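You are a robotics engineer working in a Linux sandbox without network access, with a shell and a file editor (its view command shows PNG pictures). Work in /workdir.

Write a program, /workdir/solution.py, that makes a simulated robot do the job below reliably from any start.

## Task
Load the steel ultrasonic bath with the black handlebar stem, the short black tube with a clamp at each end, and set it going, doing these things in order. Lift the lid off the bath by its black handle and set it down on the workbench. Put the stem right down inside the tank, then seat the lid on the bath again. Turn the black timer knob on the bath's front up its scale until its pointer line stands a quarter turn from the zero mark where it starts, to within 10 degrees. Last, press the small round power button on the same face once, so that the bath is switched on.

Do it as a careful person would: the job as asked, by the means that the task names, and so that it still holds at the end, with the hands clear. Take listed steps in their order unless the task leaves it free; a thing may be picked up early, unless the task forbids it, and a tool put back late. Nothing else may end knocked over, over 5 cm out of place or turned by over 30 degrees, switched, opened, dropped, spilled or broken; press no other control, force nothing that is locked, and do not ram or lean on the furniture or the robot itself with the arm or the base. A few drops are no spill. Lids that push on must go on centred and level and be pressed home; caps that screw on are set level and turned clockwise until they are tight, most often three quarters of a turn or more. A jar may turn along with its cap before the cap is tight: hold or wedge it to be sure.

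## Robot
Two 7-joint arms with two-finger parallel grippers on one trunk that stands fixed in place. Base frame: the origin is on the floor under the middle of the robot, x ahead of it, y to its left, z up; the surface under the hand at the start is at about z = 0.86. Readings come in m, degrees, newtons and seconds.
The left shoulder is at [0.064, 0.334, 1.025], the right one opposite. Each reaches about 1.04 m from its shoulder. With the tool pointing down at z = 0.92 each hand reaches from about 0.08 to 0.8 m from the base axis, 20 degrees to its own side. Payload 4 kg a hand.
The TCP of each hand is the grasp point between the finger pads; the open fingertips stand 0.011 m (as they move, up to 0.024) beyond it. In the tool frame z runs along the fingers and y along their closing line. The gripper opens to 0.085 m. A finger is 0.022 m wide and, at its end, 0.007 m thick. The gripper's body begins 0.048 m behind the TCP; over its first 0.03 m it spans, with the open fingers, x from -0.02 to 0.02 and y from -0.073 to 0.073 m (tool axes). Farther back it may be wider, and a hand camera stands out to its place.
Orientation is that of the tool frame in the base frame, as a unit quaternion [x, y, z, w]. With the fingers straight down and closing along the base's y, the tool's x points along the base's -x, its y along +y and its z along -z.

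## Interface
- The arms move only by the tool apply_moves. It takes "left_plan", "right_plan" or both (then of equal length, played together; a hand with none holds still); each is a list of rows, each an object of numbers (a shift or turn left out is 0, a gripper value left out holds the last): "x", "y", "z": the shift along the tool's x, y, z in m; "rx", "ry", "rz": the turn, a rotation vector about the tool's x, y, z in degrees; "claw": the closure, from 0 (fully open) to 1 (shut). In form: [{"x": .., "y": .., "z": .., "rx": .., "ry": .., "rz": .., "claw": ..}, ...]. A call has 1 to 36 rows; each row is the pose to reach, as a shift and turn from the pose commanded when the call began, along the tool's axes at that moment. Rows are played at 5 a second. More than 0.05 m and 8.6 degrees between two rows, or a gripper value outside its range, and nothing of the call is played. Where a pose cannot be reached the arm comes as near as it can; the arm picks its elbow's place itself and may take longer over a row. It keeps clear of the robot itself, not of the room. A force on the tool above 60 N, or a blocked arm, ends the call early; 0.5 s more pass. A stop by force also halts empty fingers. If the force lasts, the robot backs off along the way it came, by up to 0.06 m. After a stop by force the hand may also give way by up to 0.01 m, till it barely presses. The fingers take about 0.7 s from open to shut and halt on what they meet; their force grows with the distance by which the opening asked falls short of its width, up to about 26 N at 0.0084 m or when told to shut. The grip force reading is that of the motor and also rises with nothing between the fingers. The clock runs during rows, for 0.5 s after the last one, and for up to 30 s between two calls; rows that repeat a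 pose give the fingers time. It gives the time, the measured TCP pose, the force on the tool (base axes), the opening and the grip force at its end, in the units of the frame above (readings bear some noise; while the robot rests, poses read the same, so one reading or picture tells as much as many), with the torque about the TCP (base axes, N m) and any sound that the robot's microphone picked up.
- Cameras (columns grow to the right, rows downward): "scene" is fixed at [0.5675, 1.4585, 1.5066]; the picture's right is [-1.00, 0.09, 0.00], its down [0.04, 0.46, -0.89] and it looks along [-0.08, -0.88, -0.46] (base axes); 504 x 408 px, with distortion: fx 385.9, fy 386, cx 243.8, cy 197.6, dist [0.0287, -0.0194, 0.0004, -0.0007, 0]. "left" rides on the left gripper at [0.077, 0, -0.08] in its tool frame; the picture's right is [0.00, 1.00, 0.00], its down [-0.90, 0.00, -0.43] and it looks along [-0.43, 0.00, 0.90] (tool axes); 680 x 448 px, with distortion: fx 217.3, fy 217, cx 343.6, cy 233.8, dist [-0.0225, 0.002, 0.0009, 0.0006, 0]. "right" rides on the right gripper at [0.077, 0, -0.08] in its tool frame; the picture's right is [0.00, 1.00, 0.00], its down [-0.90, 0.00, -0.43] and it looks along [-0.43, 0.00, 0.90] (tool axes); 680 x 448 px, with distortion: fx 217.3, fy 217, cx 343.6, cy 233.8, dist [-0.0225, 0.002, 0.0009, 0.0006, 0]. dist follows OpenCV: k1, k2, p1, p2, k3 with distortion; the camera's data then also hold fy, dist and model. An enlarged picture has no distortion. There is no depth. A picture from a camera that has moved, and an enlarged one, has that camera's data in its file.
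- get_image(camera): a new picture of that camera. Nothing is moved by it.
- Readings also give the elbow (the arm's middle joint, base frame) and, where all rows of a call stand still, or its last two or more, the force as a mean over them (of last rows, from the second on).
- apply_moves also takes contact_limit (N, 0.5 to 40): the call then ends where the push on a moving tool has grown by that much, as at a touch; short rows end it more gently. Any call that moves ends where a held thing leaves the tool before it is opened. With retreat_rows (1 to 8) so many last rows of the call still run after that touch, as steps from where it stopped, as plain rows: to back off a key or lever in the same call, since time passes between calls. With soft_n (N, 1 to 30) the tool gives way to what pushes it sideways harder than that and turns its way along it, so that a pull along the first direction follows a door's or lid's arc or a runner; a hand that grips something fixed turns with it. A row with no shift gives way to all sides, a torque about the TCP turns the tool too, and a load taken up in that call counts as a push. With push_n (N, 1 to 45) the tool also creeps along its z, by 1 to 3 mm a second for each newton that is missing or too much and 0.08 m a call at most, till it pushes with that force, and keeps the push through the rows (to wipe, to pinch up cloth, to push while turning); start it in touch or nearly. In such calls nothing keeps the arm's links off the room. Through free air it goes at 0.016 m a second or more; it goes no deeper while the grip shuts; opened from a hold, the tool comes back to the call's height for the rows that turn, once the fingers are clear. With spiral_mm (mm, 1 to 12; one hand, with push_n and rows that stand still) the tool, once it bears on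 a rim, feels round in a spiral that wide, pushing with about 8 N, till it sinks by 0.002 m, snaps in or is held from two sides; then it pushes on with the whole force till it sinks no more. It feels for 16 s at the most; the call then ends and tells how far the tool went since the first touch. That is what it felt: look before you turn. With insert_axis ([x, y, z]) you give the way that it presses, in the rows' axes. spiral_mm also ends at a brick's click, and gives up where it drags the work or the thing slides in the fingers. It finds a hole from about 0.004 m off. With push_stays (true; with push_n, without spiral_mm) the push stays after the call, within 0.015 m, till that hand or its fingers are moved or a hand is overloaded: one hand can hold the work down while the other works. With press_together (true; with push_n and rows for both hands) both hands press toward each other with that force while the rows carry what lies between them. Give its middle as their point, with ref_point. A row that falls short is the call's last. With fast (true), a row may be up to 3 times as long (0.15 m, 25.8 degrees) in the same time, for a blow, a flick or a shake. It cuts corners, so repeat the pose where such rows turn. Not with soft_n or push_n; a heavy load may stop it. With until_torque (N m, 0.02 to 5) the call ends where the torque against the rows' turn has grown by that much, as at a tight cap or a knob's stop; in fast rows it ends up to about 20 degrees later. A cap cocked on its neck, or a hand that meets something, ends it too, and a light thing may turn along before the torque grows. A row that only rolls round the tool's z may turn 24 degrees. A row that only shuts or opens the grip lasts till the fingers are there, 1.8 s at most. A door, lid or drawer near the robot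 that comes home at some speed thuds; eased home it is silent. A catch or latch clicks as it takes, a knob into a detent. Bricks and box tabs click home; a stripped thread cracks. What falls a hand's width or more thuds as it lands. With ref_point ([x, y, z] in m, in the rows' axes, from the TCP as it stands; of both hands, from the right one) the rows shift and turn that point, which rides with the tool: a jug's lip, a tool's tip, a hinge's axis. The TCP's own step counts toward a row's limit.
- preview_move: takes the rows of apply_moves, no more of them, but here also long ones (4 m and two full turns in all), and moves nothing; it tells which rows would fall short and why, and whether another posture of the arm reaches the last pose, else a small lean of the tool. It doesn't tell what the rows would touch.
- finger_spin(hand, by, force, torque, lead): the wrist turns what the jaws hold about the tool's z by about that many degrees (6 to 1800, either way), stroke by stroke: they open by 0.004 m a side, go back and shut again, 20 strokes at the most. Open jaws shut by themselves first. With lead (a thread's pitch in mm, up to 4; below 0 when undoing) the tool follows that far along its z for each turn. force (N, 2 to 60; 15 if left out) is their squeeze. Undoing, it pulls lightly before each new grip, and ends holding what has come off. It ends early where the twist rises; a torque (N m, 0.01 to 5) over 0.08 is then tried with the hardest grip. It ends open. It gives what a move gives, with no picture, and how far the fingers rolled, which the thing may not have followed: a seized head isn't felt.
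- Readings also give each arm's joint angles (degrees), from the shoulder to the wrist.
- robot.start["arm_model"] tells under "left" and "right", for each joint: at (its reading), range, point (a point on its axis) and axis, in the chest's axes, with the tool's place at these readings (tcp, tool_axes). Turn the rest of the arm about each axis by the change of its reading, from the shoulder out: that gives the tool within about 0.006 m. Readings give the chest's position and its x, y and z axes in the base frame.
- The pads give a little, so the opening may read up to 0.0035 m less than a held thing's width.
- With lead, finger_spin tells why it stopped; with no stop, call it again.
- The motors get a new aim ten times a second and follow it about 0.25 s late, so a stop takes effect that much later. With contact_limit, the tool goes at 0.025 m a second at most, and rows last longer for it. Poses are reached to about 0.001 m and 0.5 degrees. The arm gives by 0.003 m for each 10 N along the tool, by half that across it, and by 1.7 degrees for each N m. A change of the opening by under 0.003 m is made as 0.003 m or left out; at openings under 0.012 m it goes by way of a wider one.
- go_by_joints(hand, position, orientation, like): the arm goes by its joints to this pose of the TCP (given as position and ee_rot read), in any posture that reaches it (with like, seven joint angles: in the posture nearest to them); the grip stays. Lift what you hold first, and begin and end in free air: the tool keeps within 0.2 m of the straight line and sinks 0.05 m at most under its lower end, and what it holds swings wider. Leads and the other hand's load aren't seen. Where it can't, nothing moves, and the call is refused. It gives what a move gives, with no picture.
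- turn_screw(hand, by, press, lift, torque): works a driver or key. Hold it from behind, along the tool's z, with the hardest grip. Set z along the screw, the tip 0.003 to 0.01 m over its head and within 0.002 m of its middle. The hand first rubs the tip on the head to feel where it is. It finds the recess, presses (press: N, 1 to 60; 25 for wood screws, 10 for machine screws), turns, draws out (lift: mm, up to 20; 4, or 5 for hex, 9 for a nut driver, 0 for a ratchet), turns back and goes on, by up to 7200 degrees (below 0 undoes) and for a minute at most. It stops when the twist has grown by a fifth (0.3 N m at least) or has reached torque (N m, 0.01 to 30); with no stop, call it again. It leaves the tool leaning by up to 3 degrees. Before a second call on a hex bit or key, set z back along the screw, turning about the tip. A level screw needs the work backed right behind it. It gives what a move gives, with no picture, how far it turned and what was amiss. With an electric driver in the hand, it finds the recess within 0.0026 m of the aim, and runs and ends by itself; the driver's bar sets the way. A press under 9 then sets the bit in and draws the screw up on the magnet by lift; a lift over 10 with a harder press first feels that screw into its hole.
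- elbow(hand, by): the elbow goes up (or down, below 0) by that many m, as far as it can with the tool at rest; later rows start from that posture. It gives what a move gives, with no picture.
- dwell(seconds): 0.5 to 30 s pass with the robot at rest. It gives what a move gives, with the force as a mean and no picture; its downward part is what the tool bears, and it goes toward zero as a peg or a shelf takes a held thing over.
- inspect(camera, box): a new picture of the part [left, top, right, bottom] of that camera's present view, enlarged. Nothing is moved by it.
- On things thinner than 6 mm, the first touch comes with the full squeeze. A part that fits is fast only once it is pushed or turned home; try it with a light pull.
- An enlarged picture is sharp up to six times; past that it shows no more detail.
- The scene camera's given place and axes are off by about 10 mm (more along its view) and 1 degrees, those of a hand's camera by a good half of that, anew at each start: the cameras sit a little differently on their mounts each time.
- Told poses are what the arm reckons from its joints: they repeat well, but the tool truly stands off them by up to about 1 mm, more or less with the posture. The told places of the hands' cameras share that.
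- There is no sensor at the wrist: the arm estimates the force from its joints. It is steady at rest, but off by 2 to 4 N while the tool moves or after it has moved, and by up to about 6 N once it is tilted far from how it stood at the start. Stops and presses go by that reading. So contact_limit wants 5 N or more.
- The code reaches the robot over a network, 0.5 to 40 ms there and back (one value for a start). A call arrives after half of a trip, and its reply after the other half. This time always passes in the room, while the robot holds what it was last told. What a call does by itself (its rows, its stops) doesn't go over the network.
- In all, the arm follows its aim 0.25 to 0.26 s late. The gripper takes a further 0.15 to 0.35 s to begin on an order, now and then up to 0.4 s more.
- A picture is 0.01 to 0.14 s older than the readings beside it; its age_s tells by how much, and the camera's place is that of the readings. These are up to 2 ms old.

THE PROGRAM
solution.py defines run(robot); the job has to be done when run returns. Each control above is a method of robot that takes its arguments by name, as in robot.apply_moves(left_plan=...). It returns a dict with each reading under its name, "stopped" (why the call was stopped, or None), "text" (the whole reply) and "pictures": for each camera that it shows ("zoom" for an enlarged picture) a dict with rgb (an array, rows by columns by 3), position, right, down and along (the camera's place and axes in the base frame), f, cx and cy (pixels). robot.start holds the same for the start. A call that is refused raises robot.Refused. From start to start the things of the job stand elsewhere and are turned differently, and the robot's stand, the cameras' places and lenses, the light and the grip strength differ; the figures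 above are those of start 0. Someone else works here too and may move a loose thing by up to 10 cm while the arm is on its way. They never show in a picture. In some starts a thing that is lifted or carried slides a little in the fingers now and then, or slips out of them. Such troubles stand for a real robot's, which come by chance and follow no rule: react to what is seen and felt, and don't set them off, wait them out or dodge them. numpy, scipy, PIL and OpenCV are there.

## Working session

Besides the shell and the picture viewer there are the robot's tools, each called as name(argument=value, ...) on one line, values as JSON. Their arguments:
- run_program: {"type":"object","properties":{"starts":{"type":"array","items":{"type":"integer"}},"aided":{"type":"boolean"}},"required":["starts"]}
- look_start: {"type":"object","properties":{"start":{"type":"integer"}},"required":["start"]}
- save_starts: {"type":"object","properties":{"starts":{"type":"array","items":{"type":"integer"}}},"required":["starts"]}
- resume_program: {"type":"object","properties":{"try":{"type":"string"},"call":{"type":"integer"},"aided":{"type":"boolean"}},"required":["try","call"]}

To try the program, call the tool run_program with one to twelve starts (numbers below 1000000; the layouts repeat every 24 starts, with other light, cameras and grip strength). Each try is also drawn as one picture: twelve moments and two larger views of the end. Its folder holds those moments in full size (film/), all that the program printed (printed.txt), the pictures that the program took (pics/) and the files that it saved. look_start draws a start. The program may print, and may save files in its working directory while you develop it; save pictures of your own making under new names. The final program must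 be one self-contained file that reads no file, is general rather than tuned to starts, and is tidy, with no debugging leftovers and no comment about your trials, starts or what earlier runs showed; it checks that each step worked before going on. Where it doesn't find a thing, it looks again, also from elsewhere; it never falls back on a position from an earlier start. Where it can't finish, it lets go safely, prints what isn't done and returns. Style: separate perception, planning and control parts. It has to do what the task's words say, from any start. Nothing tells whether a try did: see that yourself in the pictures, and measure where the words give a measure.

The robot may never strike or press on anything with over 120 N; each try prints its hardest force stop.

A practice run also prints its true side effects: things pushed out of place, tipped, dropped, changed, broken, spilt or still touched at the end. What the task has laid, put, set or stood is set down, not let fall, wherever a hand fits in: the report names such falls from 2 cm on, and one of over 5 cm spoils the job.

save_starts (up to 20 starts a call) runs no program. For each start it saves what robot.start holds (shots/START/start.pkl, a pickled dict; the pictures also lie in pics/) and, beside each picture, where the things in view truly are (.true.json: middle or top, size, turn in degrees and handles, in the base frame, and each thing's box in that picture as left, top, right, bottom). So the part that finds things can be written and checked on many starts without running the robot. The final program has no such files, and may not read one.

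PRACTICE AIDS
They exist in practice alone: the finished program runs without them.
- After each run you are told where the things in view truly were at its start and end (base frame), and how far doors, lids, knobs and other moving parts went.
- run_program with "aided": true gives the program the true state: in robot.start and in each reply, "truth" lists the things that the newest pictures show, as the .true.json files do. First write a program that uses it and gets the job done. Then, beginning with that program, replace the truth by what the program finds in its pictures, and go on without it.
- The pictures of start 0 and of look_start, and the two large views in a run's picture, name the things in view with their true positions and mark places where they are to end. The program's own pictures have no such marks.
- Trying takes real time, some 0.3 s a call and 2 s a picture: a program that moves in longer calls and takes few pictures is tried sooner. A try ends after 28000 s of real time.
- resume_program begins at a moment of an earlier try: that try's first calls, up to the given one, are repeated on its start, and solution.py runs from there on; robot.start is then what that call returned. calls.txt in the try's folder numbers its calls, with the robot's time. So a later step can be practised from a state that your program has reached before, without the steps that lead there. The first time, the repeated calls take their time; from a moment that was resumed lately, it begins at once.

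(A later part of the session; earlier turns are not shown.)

run_program(starts=[0,6])

```text
start 0: the program ran to its end; ended at 40 s after 19 calls; force stops 0; side effects: none; picture: runs/009_start0/film.png
truly, at the start (base frame, m): bath lid middle [0.752, -0.279, 1.056], turned -123.0 degrees; plywood workbench top [0.65, 0.4, 0.86], turned -90.0 degrees; handlebar stem middle [0.304, -0.13, 0.881], turned -25.0 degrees; ultrasonic bath middle [0.752, -0.279, 0.95], turned -123.0 degrees; ultrasonic bath timer knob middle [0.653, -0.254, 0.892], turned to 0.0 degrees (shut 0.0, open 270.0); ultrasonic bath power button middle [0.625, -0.308, 0.886], slid to -0.0 (shut 0.0, open 0.002); thickness gauge plunger middle [0.4, -0.27, 1.01], slid to -0.0 (shut 0.0, open 0.03); thickness gauge power button middle [0.38, -0.292, 0.955], slid to -0.0 (shut 0.0, open 0.003); nail brush middle [0.3, 0.3, 0.877], turned 0.0 degrees; feeler arm middle [0.551, -0.53, 1.025], turned to 105.0 degrees (shut -3.0, open 105.0)
truly, at the end (base frame, m): bath lid middle [0.752, -0.279, 1.056], turned -123.0 degrees; plywood workbench top [0.65, 0.4, 0.86], turned -90.0 degrees; handlebar stem middle [0.304, -0.13, 0.881], turned -25.0 degrees; ultrasonic bath middle [0.752, -0.279, 0.95], turned -123.0 degrees; ultrasonic bath timer knob middle [0.653, -0.254, 0.892], turned to 0.0 degrees (shut 0.0, open 270.0); ultrasonic bath power button middle [0.625, -0.308, 0.886], slid to -0.0 (shut 0.0, open 0.002); thickness gauge plunger middle [0.4, -0.27, 1.01], slid to -0.0 (shut 0.0, open 0.03); thickness gauge power button middle [0.38, -0.292, 0.955], slid to -0.0 (shut 0.0, open 0.003); glazed brake pad middle [0.4, 0.47, 0.862], turned -90.0 degrees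; worn out brake pad middle [0.4, 0.4, 0.862], turned -90.0 degrees; nail brush middle [0.3, 0.3, 0.877], turned 0.0 degrees; brake rotor middle [0.566, 0.225, 0.861], turned -90.0 degrees; sponge middle [0.5, 0.7, 0.876]
truly, parts that move: ultrasonic bath timer knob turns from 0 (shut) to 270 (open) degrees: 0 at the start, 0 to 0 on the way, 0 at the end; ultrasonic bath power button slides from 0 (shut) to 2 (open) mm: -0 at the start, -0 to -0 on the way, -0 at the end; thickness gauge plunger slides from 0 (shut) to 30 (open) mm: -0 at the start, -0 to -0 on the way, -0 at the end; thickness gauge power button slides from 0 (shut) to 3 (open) mm: -0 at the start, -0 to -0 on the way, -0 at the end; feeler arm turns from -3 (shut) to 105 (open) degrees: 105 at the start, 105 to 105 on the way, 105 at the end; run-out handwheel turns from 0 (shut) to 360 (open) degrees: 60 at the start, 60 to 60 on the way, 60 at the end; run-out zero button slides from 0 (shut) to 3 (open) mm: -0 at the start, -0 to -0 on the way, -0 at the end
idle 7.9 [ 12.  -1.  50.  75.   1. 105. 158.]
12.5 [ 14.  -8.  25.  82.   4.  95. 135.] [0.0004 0.2088]
15.4 [  8.  -4.  -9.  84.  -0. 100.  91.] [0.0006 0.1624]
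17.3 [ 22.  13. -30.  68.   8.  91. 114.] [0.0005 0.2118]
20.6 [38. 30.  9. 44. -5. 94. 63.] [0.0009 0.3509]
23.7 [ 55.  16.  54.  69. -17.  87.  18.] [0.0004 0.1972]
26.5 [ 52.  11.  66.  75. -13.  89. -22.] [0.0004 0.256 ]
29.5 [ 31.  24.  81.  68. -32.  92. -66.] [0.0003 0.2266]
33.1 [ 88.  35. 147. 112. -56.  71. -83.] [0.0007 0.2051]
39.6 [ 103.  -16.   54.  110. -146.  -38.  -80.] [0.0005 0.232 ]

start 6: the program ran to its end; ended at 52 s after 19 calls; force stops 0; side effects: none; picture: runs/009_start6/film.png
truly, at the start (base frame, m): bath lid middle [0.74, 0.293, 1.056], turned -79.0 degrees; plywood workbench top [0.7, 0.95, 0.86], turned -90.0 degrees; handlebar stem middle [0.453, 0.48, 0.881], turned -14.0 degrees; ultrasonic bath middle [0.74, 0.293, 0.95], turned -80.0 degrees; ultrasonic bath timer knob middle [0.652, 0.242, 0.892], turned to 0.0 degrees (shut 0.0, open 270.0); ultrasonic bath power button middle [0.669, 0.184, 0.886], slid to -0.0 (shut 0.0, open 0.002); thickness gauge plunger middle [0.45, 0.28, 1.01], slid to -0.0 (shut 0.0, open 0.03); thickness gauge power button middle [0.43, 0.258, 0.955], slid to -0.0 (shut 0.0, open 0.003); run-out zero button middle [0.57, -0.088, 0.96], slid to -0.0 (shut 0.0, open 0.003); run-out handwheel middle [0.418, 0.016, 0.895], turned to 60.0 degrees (shut 0.0, open 360.0); feeler arm middle [0.601, 0.02, 1.025], turned to 105.0 degrees (shut -3.0, open 105.0)
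truly, at the end (base frame, m): bath lid middle [0.74, 0.293, 1.056], turned -79.0 degrees; plywood workbench top [0.7, 0.95, 0.86], turned -90.0 degrees; handlebar stem middle [0.453, 0.48, 0.881], turned -14.0 degrees; ultrasonic bath middle [0.74, 0.293, 0.95], turned -80.0 degrees; ultrasonic bath timer knob middle [0.652, 0.242, 0.892], turned to 0.0 degrees (shut 0.0, open 270.0); ultrasonic bath power button middle [0.669, 0.184, 0.886], slid to -0.0 (shut 0.0, open 0.002); thickness gauge plunger middle [0.45, 0.28, 1.01], slid to -0.0 (shut 0.0, open 0.03); thickness gauge power button middle [0.43, 0.258, 0.955], slid to -0.0 (shut 0.0, open 0.003)
truly, parts that move: ultrasonic bath timer knob turns from 0 (shut) to 270 (open) degrees: 0 at the start, 0 to 0 on the way, 0 at the end; ultrasonic bath power button slides from 0 (shut) to 2 (open) mm: -0 at the start, -0 to -0 on the way, -0 at the end; thickness gauge plunger slides from 0 (shut) to 30 (open) mm: -0 at the start, -0 to -0 on the way, -0 at the end; thickness gauge power button slides from 0 (shut) to 3 (open) mm: -0 at the start, -0 to -0 on the way, -0 at the end; run-out zero button slides from 0 (shut) to 3 (open) mm: -0 at the start, -0 to -0 on the way, -0 at the end; run-out handwheel turns from 0 (shut) to 360 (open) degrees: 60 at the start, 60 to 60 on the way, 60 at the end; feeler arm turns from -3 (shut) to 105 (open) degrees: 105 at the start, 105 to 105 on the way, 105 at the end; rags drawer slides from 0 (shut) to 360 (open) mm: 0 at the start, 0 to 0 on the way, 0 at the end
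idle 6.1 [ 51.  -8.  78.  76.   8. 106. 150.]
21.9 [  64.    4.   27.   72.   -2.   95. -138.] [0.0002 0.1613]
24.9 [ 42.  -6.  25.  85.   2. 100. -93.] [0.0007 0.3804]
27.1 [  19.   -3.   42.   84.    3.   89. -122.] [0.0012 0.1832]
30.8 [-30.  20. -16.  62.   6.  87. -64.] [0.0004 0.1057]
33.9 [-38.  15. -55.  71.  16.  85. -18.] [0.0005 0.203 ]
36.4 [-23.  21. -68.  68.  24.  92.  16.] [0.001  0.2717]
40.1 [ 10.  28. -46.  52.  24.  92.  76.] [0.0007 0.1302]
43.9 [ 32. -12.   4. 107.   2.  40. 138.] [0.0005 0.2348]
52.1 [-87. -25. -41. 114. 132. -51.  98.] [3.000e-04 3.731e-01]
```

```bash
cd /workdir; ls runs; cat runs/009*/printed.txt runs/010*/printed.txt
```

```text
003_start18
004_start18
005_start18
006_start18
007_start18
008_start18
009_start0
009_start6
idle 7.9 [ 12.  -1.  50.  75.   1. 105. 158.]
12.5 [ 14.  -8.  25.  82.   4.  95. 135.] [0.0004 0.2088]
15.4 [  8.  -4.  -9.  84.  -0. 100.  91.] [0.0006 0.1624]
17.3 [ 22.  13. -30.  68.   8.  91. 114.] [0.0005 0.2118]
20.6 [38. 30.  9. 44. -5. 94. 63.] [0.0009 0.3509]
23.7 [ 55.  16.  54.  69. -17.  87.  18.] [0.0004 0.1972]
26.5 [ 52.  11.  66.  75. -13.  89. -22.] [0.0004 0.256 ]
29.5 [ 31.  24.  81.  68. -32.  92. -66.] [0.0003 0.2266]
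33.1 [ 88.  35. 147. 112. -56.  71. -83.] [0.0007 0.2051]
39.6 [ 103.  -16.   54.  110. -146.  -38.  -80.] [0.0005 0.232 ]
idle 6.1 [ 51.  -8.  78.  76.   8. 106. 150.]
21.9 [  64.    4.   27.   72.   -2.   95. -138.] [0.0002 0.1613]
24.9 [ 42.  -6.  25.  85.   2. 100. -93.] [0.0007 0.3804]
27.1 [  19.   -3.   42.   84.    3.   89. -122.] [0.0012 0.1832]
30.8 [-30.  20. -16.  62.   6.  87. -64.] [0.0004 0.1057]
33.9 [-38.  15. -55.  71.  16.  85. -18.] [0.0005 0.203 ]
36.4 [-23.  21. -68.  68.  24.  92.  16.] [0.001  0.2717]
40.1 [ 10.  28. -46.  52.  24.  92.  76.] [0.0007 0.1302]
43.9 [ 32. -12.   4. 107.   2.  40. 138.] [0.0005 0.2348]
52.1 [-87. -25. -41. 114. 132. -51.  98.] [3.000e-04 3.731e-01]cat: 'runs/010*/printed.txt': No such file or directory
```

```bash
cd /workdir && ls -la . src dev && cat src/10_base.py src/20_shapes.py
```

```text
.:
total 72
drwxr-xr-x  9 agent agent  4096 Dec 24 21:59 .
drwxr-xr-x 22 root  root   4096 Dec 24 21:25 ..
drwxr-xr-x  2 agent agent  4096 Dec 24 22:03 dev
drwxr-xr-x  2 agent agent  4096 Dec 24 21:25 pics
drwxr-xr-x 10 agent agent  4096 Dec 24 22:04 runs
drwxr-xr-x 26 agent agent  4096 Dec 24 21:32 shots
-rw-r--r--  1 agent agent 33902 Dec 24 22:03 solution.py
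drwxr-xr-x  2 agent agent  4096 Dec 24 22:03 src
drwxr-xr-x  3 agent agent  4096 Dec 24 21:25 start0
drwxr-xr-x  2 agent agent  4096 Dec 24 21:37 view

dev:
total 88
drwxr-xr-x 2 agent agent  4096 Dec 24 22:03 .
drwxr-xr-x 9 agent agent  4096 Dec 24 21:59 ..
-rw-r--r-- 1 agent agent 23669 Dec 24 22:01 _all.py
-rw-r--r-- 1 agent agent   184 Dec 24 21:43 c18.npy
-rw-r--r-- 1 agent agent  3356 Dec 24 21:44 cam0.py
-rw-r--r-- 1 agent agent  1146 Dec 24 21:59 common.py
-rw-r--r-- 1 agent agent  1560 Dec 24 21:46 kin0.py
-rw-r--r-- 1 agent agent   412 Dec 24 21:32 mont.py
-rw-r--r-- 1 agent agent   505 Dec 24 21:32 summ.py
-rw-r--r-- 1 agent agent  1121 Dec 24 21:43 t1.py
-rw-r--r-- 1 agent agent   789 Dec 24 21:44 t2.py
-rw-r--r-- 1 agent agent   821 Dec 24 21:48 t3.py
-rw-r--r-- 1 agent agent   421 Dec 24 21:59 t4.py
-rw-r--r-- 1 agent agent   366 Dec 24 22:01 t5.py
-rw-r--r-- 1 agent agent  1473 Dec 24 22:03 tail_survey.py
-rw-r--r-- 1 agent agent   683 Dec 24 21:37 tile.py
-rw-r--r-- 1 agent agent  2950 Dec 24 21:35 xlib.py

src:
total 60
drwxr-xr-x 2 agent agent 4096 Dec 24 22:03 .
drwxr-xr-x 9 agent agent 4096 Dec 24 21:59 ..
-rw-r--r-- 1 agent agent 4239 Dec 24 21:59 10_base.py
-rw-r--r-- 1 agent agent 6071 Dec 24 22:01 20_shapes.py
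-rw-r--r-- 1 agent agent 4325 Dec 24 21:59 30_view.py
-rw-r--r-- 1 agent agent 6711 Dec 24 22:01 40_match.py
-rw-r--r-- 1 agent agent 2323 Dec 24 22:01 50_things.py
-rw-r--r-- 1 agent agent 4307 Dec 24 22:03 60_kin.py
-rw-r--r-- 1 agent agent 4453 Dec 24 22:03 70_arm.py
"""Load the ultrasonic bath with the handlebar stem, set its timer and switch it on.

Parts of this file: geometry, shapes, perception, planning, control, the job.
Poses are 4 x 4 matrices (or stacks of them) in the base frame; lengths are in
metres and angles in degrees unless a comment says otherwise.
"""
from collections import namedtuple
from functools import lru_cache
from itertools import product

import cv2
import numpy as np
from scipy import ndimage
from scipy.optimize import least_squares
from scipy.spatial.transform import Rotation


class Trouble(Exception):
    """A step did not work out."""


# =============================================================================
# Geometry
# =============================================================================

X, Y, Z = np.eye(3)


def unit(v):
    v = np.asarray(v, float)
    return v / np.maximum(np.linalg.norm(v, axis=-1, keepdims=True), 1e-12)


def pose(position=(0.0, 0.0, 0.0), rotation=np.eye(3)):
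    position, rotation = np.asarray(position, float), np.asarray(rotation, float)
    T = np.zeros(np.broadcast_shapes(position.shape[:-1], rotation.shape[:-2]) + (4, 4))
    T[..., :3, :3], T[..., :3, 3], T[..., 3, 3] = rotation, position, 1.0
    return T


def shift(x=0.0, y=0.0, z=0.0):
    return pose(np.stack(np.broadcast_arrays(x, y, z), -1))


def spin(vectors):
    """The pure turn by these rotation vectors (radians)."""
    vectors = np.asarray(vectors, float)
    matrices = Rotation.from_rotvec(vectors.reshape(-1, 3)).as_matrix()
    return pose(rotation=matrices.reshape(vectors.shape[:-1] + (3, 3)))


def turn(axis, degrees):
    return spin(np.radians(np.asarray(degrees, float))[..., None] * axis)


def flat_pose(x, y, z, yaw):
    return shift(x, y, z) @ turn(Z, yaw)


def inverse(T):
    return np.linalg.inv(T)


def place(T, points):
    """Points (n x 3) of a frame, seen from outside; one set for each pose."""
    return np.asarray(points, float) @ np.swapaxes(T[..., :3, :3], -1, -2) + T[..., None, :3, 3]


def origin(T):
    return T[..., :3, 3]


def rotation_vector(T):
    """The turn of each pose, in radians."""
    vectors = Rotation.from_matrix(T[..., :3, :3].reshape(-1, 3, 3)).as_rotvec()
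    return vectors.reshape(T.shape[:-2] + (3,))


def gap(A, B):
    """Distance and angle between two poses."""
    step = inverse(A) @ B
    return (np.linalg.norm(origin(step), axis=-1),
            np.degrees(np.linalg.norm(rotation_vector(step), axis=-1)))


def bearing(v):
    return np.degrees(np.arctan2(v[..., 1], v[..., 0]))


def yaw_of(T):
    return bearing(T[..., :3, 0])


def tilt_of(T):
    return np.degrees(np.arccos(np.clip(T[..., 2, 2], -1.0, 1.0)))


def wrap(degrees, period=360.0):
    return (degrees + period / 2) % period - period / 2


def raised(T, height):
    return shift(z=height) @ T


def densify(poses, step=0.03, angle=6.0):
    """Evenly spaced poses along straight legs through the given ones."""
    dense = [poses[0]]
    for start, end in zip(poses[:-1], poses[1:]):
        leg = inverse(start) @ end
        distance, degrees = gap(start, end)
        count = max(1, int(np.ceil(max(distance / step, degrees / angle))))
        share = np.arange(1, count + 1)[:, None] / count
        dense.extend(start @ pose(share * origin(leg)) @ spin(share * rotation_vector(leg)))
    return np.array(dense)


def along(corners, spacing, closed=False):
    """Points along a polyline, no farther apart than the spacing."""
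    corners = np.asarray(corners, float)
    if closed:
        corners = np.vstack([corners, corners[:1]])
    legs = [np.linspace(a, b, int(np.ceil(np.linalg.norm(b - a) / spacing)) + 1)[:-1]
            for a, b in zip(corners[:-1], corners[1:])]
    return np.vstack(legs if closed else legs + [corners[-1:]])


def circle(centre, a, b, radius, count):
    angles = np.linspace(0, 2 * np.pi, count, endpoint=False)[:, None]
    return np.asarray(centre) + radius * (np.cos(angles) * a + np.sin(angles) * b)


def box_distance(points, low, high):
    """Signed distance from an upright box."""
    beyond = np.maximum(np.subtract(low, points), np.subtract(points, high))
    return np.linalg.norm(np.maximum(beyond, 0), axis=-1) + np.minimum(beyond.max(-1), 0)


# =============================================================================
# Shapes of the hand and of the things, each in its own frame
# =============================================================================

BENCH_HEIGHT = 0.86
FULL_OPENING = 0.085
PAD_HALF_WIDTH = 0.011
WRIST_TO_TCP = 0.31

# Bath: origin on the bench under its middle, x to the right along its front, y to its back.
BATH_HALF = np.array([0.135, 0.088])
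BATH_FOOT, BATH_TOP = 0.012, 0.180
FRONT = -BATH_HALF[1]
TANK_HALF = np.array([0.107, 0.060])
TANK_FLOOR = 0.060
DIAL_PLATE = (0.0125, 0.0545, 0.012, 0.0535)  # left, right, bottom, top
DISPLAY = (-0.0775, -0.0165, 0.019, 0.0475)
KNOB = np.array([0.0335, FRONT, 0.032])
KNOB_RADIUS, KNOB_LENGTH = 0.011, 0.016
BUTTON = np.array([0.094, FRONT, 0.026])
BUTTON_HEIGHT, BUTTON_TRAVEL = 0.005, 0.002

# Lid: origin in the middle of its underside, x along the handle.
LID_HALF = np.array([0.131, 0.084])
LID_THICKNESS = 0.003
HANDLE_HEIGHT, HANDLE_HALF_LENGTH, HANDLE_RADIUS = 0.026, 0.042, 0.0045

# Stem: origin in its middle, x towards the handlebar clamp, z along the steerer clamp.
# Each part is a cylinder: one end, the other end, radius.
STEM_PARTS = (
    ((-0.050, 0.0, 0.0), (0.054, 0.0, 0.0), 0.0155),
    ((-0.0505, 0.0, -0.020), (-0.0505, 0.0, 0.020), 0.0152),
    ((0.054, -0.019, 0.0), (0.054, 0.019, 0.0), 0.017),
    ((-0.068, -0.012, 0.011), (-0.068, 0.008, 0.011), 0.004),
    ((-0.068, -0.012, -0.011), (-0.068, 0.008, -0.011), 0.004),
) + tuple(((0.044, y, z), (0.070, y, z), 0.0045) for y in (-0.014, 0.014) for z in (-0.0165, 0.0165))
STEM_HALF_LENGTH, STEM_REST_HEIGHT = 0.072, 0.021


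def finger_swing(opening):
    """How far the finger links have swung from fully open, in radians."""
    return np.arccos((opening / 2 - 0.0057) / 0.0575) - np.arctan2(0.044, 0.037)


def fingertip(opening):
    """How far the fingertips stand beyond the TCP."""
    swing = finger_swing(opening)
    return 0.011 + 0.037 * np.sin(swing) + 0.044 * (np.cos(swing) - 1)


@lru_cache(maxsize=None)
def hand_parts(opening, spacing=0.005):
    """Surface points of the hand's convex parts, in the tool frame."""
    def slab(outline, half_thickness):
        yz = along(outline, spacing, closed=True)
        return np.vstack([np.c_[np.full(len(yz), x), yz] for x in (-half_thickness, half_thickness)])

    def link(a, b, radius, half_thickness):
        ends = np.vstack([circle(end, X[:2], Y[:2], radius, 10) for end in (a, b)])
        return slab(ends[cv2.convexHull(ends.astype(np.float32), returnPoints=False)[:, 0]], half_thickness)

    def block(xz, half_width):
        xz = along(xz, 2 * spacing, closed=True)
        ys = along([[-half_width], [half_width]], 3 * spacing)[:, 0]
        return np.vstack([np.c_[xz[:, 0], np.full(len(xz), y), xz[:, 1]] for y in ys])

    swing, tip, half = finger_swing(opening), fingertip(opening), opening / 2
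    joint = (half + 0.0255, tip - 0.051)
    knuckle = (0.0306 + 0.0315 * np.cos(swing) + 0.0061 * np.sin(swing),
               -0.0835 + 0.0315 * np.sin(swing) - 0.0061 * np.cos(swing))
    finger = [
        slab([(half, tip), (half + 0.0075, tip), (half + 0.0075, tip - 0.038), (half, tip - 0.038)],
             PAD_HALF_WIDTH),
        slab([(half + 0.007, tip - 0.005), (half + 0.0135, tip - 0.008), (half + 0.0135, tip - 0.04),
              (half + 0.007, tip - 0.04)], 0.008),
        link((half + 0.0075, tip - 0.0445), joint, 0.006, 0.0135),
        link(joint, knuckle, 0.0062, 0.014),
        link((half + 0.0075, tip - 0.0445), (0.0132, -0.0775), 0.006, 0.0195),
    ]
    palm = slab([(-0.02, -0.048), (0.02, -0.048), (0.042, -0.085), (0.0375, -0.1), (-0.0375, -0.1),
                 (-0.042, -0.085)], 0.011)
    camera = block([(0.064, -0.094), (0.087, -0.083), (0.099, -0.106), (0.076, -0.118)], 0.016)
    back_box = block([(-0.033, -0.084), (-0.056, -0.084), (-0.056, -0.123), (-0.033, -0.123)], 0.02)
    wrist_housing = block([(0.035, -0.138), (0.082, -0.138), (0.082, -0.172), (0.035, -0.172)], 0.046)
    body = np.vstack([circle((0, 0, z), X, Y, 0.038, 14) for z in np.arange(-0.1, -0.27, -0.02)])
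    wrist = np.vstack([circle((0, 0, z), X, Y, 0.05, 12) for z in (-0.28, -0.31, -0.34)])
    return finger + [part * (1, -1, 1) for part in finger] + [palm, camera, back_box, wrist_housing, body, wrist]


def hand_points(opening, spacing=0.005):
    return np.vstack(hand_parts(round(opening, 3), spacing))


def cylinder_rims(start, end, radius, count=16):
    axis = unit(np.subtract(end, start))
    a = unit(np.cross(axis, X if abs(axis[0]) < 0.9 else Y))
    return np.vstack([circle(centre, a, np.cross(axis, a), radius, count) for centre in (start, end)])


STEM_POINTS = np.vstack([cylinder_rims(*part, count=10) for part in STEM_PARTS]
                        + [circle((x, 0, 0), Y, Z, STEM_PARTS[0][2], 10) for x in np.arange(-0.03, 0.04, 0.01)])


def rectangle(half, z):
    return np.array([(sx * half[0], sy * half[1], z) for sx, sy in ((-1, -1), (1, -1), (1, 1), (-1, 1))])


def on_front(left, right, bottom, top):
    return np.array([(left, FRONT, bottom), (right, FRONT, bottom), (right, FRONT, top), (left, FRONT, top)])


def housing_distance(points):
    """Signed distance from the bath's housing with its open tank, in the bath's frame."""
    outer = box_distance(points, (*-BATH_HALF, 0.0), (*BATH_HALF, BATH_TOP))
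    from_wall = np.min(TANK_HALF - np.abs(points[..., :2]), axis=-1)
    over_rim = points[..., 2] - BATH_TOP
    inner = np.where(over_rim > 0, np.hypot(from_wall, over_rim), from_wall)
    inner = np.minimum(inner, points[..., 2] - TANK_FLOOR)
    return np.where(from_wall > 0, np.maximum(inner, outer), np.maximum(outer, from_wall))


def lid_distance(points):
    """Signed distance from the lid with its handle, in the lid's frame."""
    plate = box_distance(points, (*-LID_HALF, 0.0), (*LID_HALF, LID_THICKNESS))
    reach = (HANDLE_HALF_LENGTH + HANDLE_RADIUS, HANDLE_RADIUS)
    return np.minimum(plate, box_distance(points, (*np.negative(reach), 0.0), (*reach, HANDLE_HEIGHT + HANDLE_RADIUS)))
```

```bash
cd /workdir && cat src/30_view.py src/40_match.py src/50_things.py
```

```text
# =============================================================================
# Perception: pictures
# =============================================================================

class Mount:
    """Where a hand camera truly sits, relative to its told place."""

    def __init__(self):
        self.error = np.eye(4)


class View:
    """One picture of a hand camera, with the means to relate it to space."""

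    def __init__(self, picture, mount, tool, opening):
        self.rgb = np.ascontiguousarray(picture["rgb"])
        u, _, vt = np.linalg.svd(np.column_stack([picture[k] for k in ("right", "down", "along")]))
        self.told = pose(picture["position"], u @ vt)
        self.mount = mount
        self.focal = np.array([picture["f"], picture.get("fy", picture["f"])])
        self.centre = np.array([picture["cx"], picture["cy"]])
        self.distortion = np.array(picture.get("dist", np.zeros(5)), float)
        self.size = np.array(self.rgb.shape[1::-1])
        self.log = np.log(self.rgb.astype(np.float32) + 6.0)
        self.colour = cv2.GaussianBlur(self.log, (0, 0), 0.8)
        self.grey = self.colour.mean(axis=2)
        self.clear = self._clear_of_hand(tool, opening)

    @property
    def camera(self):
        return self.told @ self.mount.error

    @property
    def eye(self):
        return origin(self.camera)

    def _clear_of_hand(self, tool, opening):
        covered = np.zeros(self.grey.shape, np.uint8)
        for part in hand_parts(round(opening, 3))[:11]:
            pixels, depth = self.project(place(tool, part))
            if (depth > 0.01).any():
                hull = cv2.convexHull(np.clip(pixels[depth > 0.01], -4000, 4000).astype(np.int32))
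                cv2.fillConvexPoly(covered, hull, 1)
        reach = int(0.05 * self.focal[0])
        return cv2.distanceTransform(1 - covered, cv2.DIST_L2, 3) > reach

    def project(self, points):
        """Pixels and depths of points."""
        camera = self.camera
        local = (points - origin(camera)) @ camera[:3, :3]
        depth = local[..., 2]
        x, y = (local[..., k] / np.maximum(depth, 1e-3) for k in (0, 1))
        k1, k2, p1, p2, k3 = self.distortion
        r2 = np.minimum(x * x + y * y, 5.0)
        radial = 1 + r2 * (k1 + r2 * (k2 + r2 * k3))
        tangential = x * x + y * y < 5.0
        bent = np.stack([x * radial + tangential * (2 * p1 * x * y + p2 * (r2 + 2 * x * x)),
                         y * radial + tangential * (2 * p2 * x * y + p1 * (r2 + 2 * y * y))], -1)
        return bent * self.focal + self.centre, depth

    def rays(self, pixels):
        """Directions of pixels in the camera's own axes."""
        matrix = np.array([[self.focal[0], 0, self.centre[0]], [0, self.focal[1], self.centre[1]], [0, 0, 1]])
        flat = cv2.undistortPointsIter(np.asarray(pixels, float).reshape(-1, 1, 2), matrix, self.distortion,
                                       None, None, (cv2.TERM_CRITERIA_COUNT, 12, 0))[:, 0]
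        return np.c_[flat, np.ones(len(flat))]

    def shows(self, pixels, depth=1.0):
        """Which pixels lie in the picture and are not covered by the hand."""
        inside = np.all((pixels >= 2) & (pixels <= self.size - 3), axis=-1) & (depth > 0.02)
        index = np.clip(np.rint(pixels), 0, self.size - 1).astype(int)
        return inside & self.clear[index[..., 1], index[..., 0]]

    def look_up(self, image, points):
        """The image's values at points in space, and which of them are in view."""
        pixels, depth = self.project(points)
        return sample(image, pixels), self.shows(pixels, depth)


def sample(image, pixels):
    """Bilinear values of an image at pixels of any array shape."""
    flat = np.clip(pixels, -10, 10000).reshape(-1, 2).astype(np.float32)
    count, width = len(flat), 1024
    flat = np.vstack([flat, np.zeros((width - count % width, 2), np.float32)]).reshape(-1, width, 2)
    values = cv2.remap(image, flat, None, cv2.INTER_LINEAR, borderMode=cv2.BORDER_REPLICATE)
    return values.reshape((-1,) + image.shape[2:])[:count].reshape(pixels.shape[:-1] + image.shape[2:])


def level_grid(low, high, cell, z):
    """Points (nx x ny x 3) of a level grid."""
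    xs, ys = (np.arange(a, b, cell) for a, b in zip(low, high))
    return np.stack(np.broadcast_arrays(xs[:, None], ys[None, :], z), -1)


# =============================================================================
# Perception: finding a known shape
# =============================================================================

Found = namedtuple("Found", "pose score")
# Edge points of a shape as one camera sees it, each with the edge's direction, its outward
# side, and whether the inward side has to be the darker one.
Edges = namedtuple("Edges", "points tangents outward dark")


def contrast_score(views, poses, dark, light, full=0.6, hidden=0.3):
    """How well, from -1 to 1, each pose puts the dark points on darker pixels than their light partners."""
    total, weight = np.zeros(len(poses)), np.zeros(len(poses))
    inner, outer = place(poses, dark), place(poses, light)
    for view in views:
        low, seen_low = view.look_up(view.grey, inner)
        high, seen_high = view.look_up(view.grey, outer)
        seen = seen_low & seen_high
        total += (np.clip((high - low) / full, -1, 1) * seen).sum(-1)
        weight += seen.sum(-1) + hidden / len(views) * (~seen).sum(-1)
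    return total / weight


def dark_spots(views, low, high, cell, z, span):
    """Grid points at height z that are darker than their surroundings in most views that show them."""
    grid = level_grid(low, high, cell, z)
    votes, shown = np.zeros(grid.shape[:2]), np.zeros(grid.shape[:2])
    for view in views:
        grey, seen = view.look_up(view.grey, grid)
        around = ndimage.maximum_filter(np.where(seen, grey, 0), int(span / cell))
        votes += seen & (grey < around - 0.6)
        shown += seen
    return grid[votes > 0.6 * shown]


def best_distinct(poses, scores, count, apart=0.03):
    kept = []
    for i in np.argsort(-scores)[:200 * count]:
        if all(np.linalg.norm(origin(poses[i]) - origin(poses[j])) > apart for j in kept):
            kept.append(i)
        if len(kept) == count:
            break
    return poses[kept]


def climb(score, start, steps):
    """The best pose near the start, by ever finer level shifts and turns."""
    moves = np.array(list(product((0, -1, 1, -2, 2), repeat=3)), float)
    for length, degrees in steps:
        poses = pose(origin(start) + length * moves * (1, 1, 0)) @ turn(Z, degrees * moves[:, 2]) \
            @ pose(rotation=start[:3, :3])
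        scores = score(poses)
        start = poses[np.argmax(scores)]
    return Found(start, float(scores.max()))


def straight_edge(a, b, outward, dark, spacing):
    points = along([a, b], spacing)
    return Edges(points, *(np.tile(unit(v), (len(points), 1)) for v in (np.subtract(b, a), outward)),
                 np.full(len(points), dark))


def outline_edges(corners, dark, spacing, sides=(0, 1, 2, 3), inset=0.004):
    """Edges along chosen sides of a rectangle."""
    ends = [(corners[side], corners[(side + 1) % 4]) for side in sides]
    return joined([straight_edge(a + inset * unit(b - a), b - inset * unit(b - a),
                                 (a + b) / 2 - corners.mean(0), dark, spacing) for a, b in ends])


def tube_edges(a, b, radius, eye, spacing):
    """The two outlines of a dark round bar."""
    axis = unit(np.subtract(b, a))
    sight = eye - a - axis * np.dot(eye - a, axis)
    share = radius / np.linalg.norm(sight)
    sides = [share * unit(sight) + sign * np.sqrt(1 - share ** 2) * unit(np.cross(axis, sight)) for sign in (-1, 1)]
    return joined([straight_edge(a + radius * side, b + radius * side, side, True, spacing) for side in sides])


def joined(edge_sets):
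    return Edges(*(np.concatenate(part) for part in zip(*edge_sets)))


def find_edges(view, T, edges, reach):
    """For each edge point the strongest step in the picture across the edge, within reach (m).

    Gives which points are in view, which found a step, where (pixels), and the pixel normals.
    """
    pixels, depth = view.project(place(T, edges.points))
    tangent = unit(view.project(place(T, edges.points + 0.001 * edges.tangents))[0] - pixels)
    normal = np.stack([-tangent[:, 1], tangent[:, 0]], -1)
    side = np.sum((view.project(place(T, edges.points + 0.001 * edges.outward))[0] - pixels) * normal, -1)
    normal *= np.where(side < 0, -1, 1)[:, None]
    span = np.maximum(2.0, reach * view.focal[0] / np.maximum(depth, 0.03))
    offsets = np.linspace(-1, 1, 41) * span[:, None]
    line = pixels[:, None] + offsets[..., None] * normal[:, None]
    step = sum(sample(view.colour, line + k * tangent[:, None] + normal[:, None])
               - sample(view.colour, line + k * tangent[:, None] - normal[:, None]) for k in (-1.5, 0, 1.5)) / 3
    linear = np.exp(sample(view.grey, line))
    strength = np.where(edges.dark[:, None], step.mean(-1), np.sqrt((step ** 2).mean(-1)))
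    rank = strength * linear * (1 - 0.4 * np.linspace(-1, 1, 41) ** 2)
    best = np.argmax(rank, axis=1)
    rows = np.arange(len(best))
    seen = view.shows(line[:, 0], depth) & view.shows(line[:, -1], depth)
    hit = seen & (strength[rows, best] > 0.06) & (best > 0) & (best < 40)
    return seen, hit, line[rows, best], normal


def fit_edges(views, start, edges_for, reaches, freedom=(0, 1, 5), tolerance=0.0012):
    """Refine a pose till the shape's edges lie on those in the pictures.

    edges_for(eye) gives the edges seen from a point of the shape's frame. freedom lists the
    coordinates that may change: shifts along x, y, z (0 to 2) and turns about them (3 to 5).
    The score is the share of the edge points in view that end within the tolerance.
    """
    def moved(T, values):
        change = np.zeros(6)
        change[list(freedom)] = values
        return pose(origin(T) + change[:3]) @ spin(change[3:] * 10) @ pose(rotation=T[:3, :3])

    def misses(values, T, matches):
        out = []
        for view, points, pixels, normal in matches:
            predicted, depth = view.project(place(moved(T, values), points))
            out.append(np.sum((predicted - pixels) * normal, -1) * depth / view.focal[0])
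        return np.concatenate(out)

    T, score = start, 0.0
    for reach in reaches:
        matches, shown = [], 0
        for view in views:
            edges = edges_for(place(inverse(T), [view.eye])[0])
            seen, hit, pixels, normal = find_edges(view, T, edges, reach)
            matches.append((view, edges.points[hit], pixels[hit], normal[hit]))
            shown += seen.sum()
        if sum(len(match[1]) for match in matches) < 20:
            return Found(T, 0.0)
        fit = least_squares(misses, np.zeros(len(freedom)), args=(T, matches), loss="cauchy",
                            f_scale=reach / 4, x_scale=1e-3, max_nfev=15)
        T, score = moved(T, fit.x), np.sum(np.abs(fit.fun) < tolerance) / shown
    return Found(T, float(score))


# =============================================================================
# Perception: the bath
# =============================================================================

def bath_probes():
    """Pairs of a black and a steel-coloured point on the bath's front."""
    dark, light = [], []
    for panel in (DIAL_PLATE, DISPLAY):
        rim = outline_edges(on_front(*panel), True, 0.009, sides=(1, 2, 3), inset=0.006)
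        dark.append(rim.points - 0.005 * rim.outward)
        light.append(rim.points + 0.006 * rim.outward)
    dark = np.vstack(dark)
    bare = [(x, FRONT, z) for x in np.linspace(-0.12, 0.12, 5) for z in (0.07, 0.11, 0.15)]
    bare += [(x, FRONT, 0.035) for x in (-0.12, -0.1, 0.075, 0.12)]
    return np.vstack([dark, dark[np.arange(len(bare)) * 3 % len(dark)]]), np.vstack(light + [bare])


def bath_edges(eye, is_open):
    edges = [outline_edges(on_front(*DIAL_PLATE), True, 0.002, sides=(1, 2, 3)),
             outline_edges(on_front(*DISPLAY), True, 0.003)]
    if eye[1] > FRONT - 0.04:
        edges = []
    if is_open:
        edges.append(outline_edges(rectangle(TANK_HALF, BATH_TOP), False, 0.005))
    edges.append(outline_edges(rectangle(BATH_HALF, BATH_TOP), False, 0.008, inset=0.012))
    return joined(edges)


def search_bath(views, bench, low, high):
    """The best match of the bath's front, with its knob between two corners of the bench."""
    dark, light = bath_probes()
    views = [view for view in views if view.eye[2] > bench + BATH_TOP / 2]
    spots = dark_spots(views, low, high, 0.006, bench + KNOB[2], 0.07)
    if not len(spots):
        return Found(np.eye(4), 0.0)
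    poses = (pose(spots)[:, None] @ turn(Z, np.arange(-170, -9, 5.0)) @ pose(-KNOB)).reshape(-1, 4, 4)
    for stride, keep in ((9, 20000), (3, 3000), (1, 3000)):
        scores = contrast_score(views, poses, dark[::stride], light[::stride])
        order = np.argsort(-scores)[:keep]
        poses, scores = poses[order], scores[order]

    def score(at_knob):
        return contrast_score(views, at_knob @ pose(-KNOB), dark, light, full=1.0)

    best = max((climb(score, T @ pose(KNOB), ((0.003, 3.0), (0.0015, 1.5), (0.001, 0.7)))
                for T in best_distinct(poses, scores, 8)), key=lambda found: found.score)
    return Found(best.pose @ pose(-KNOB), best.score)
```

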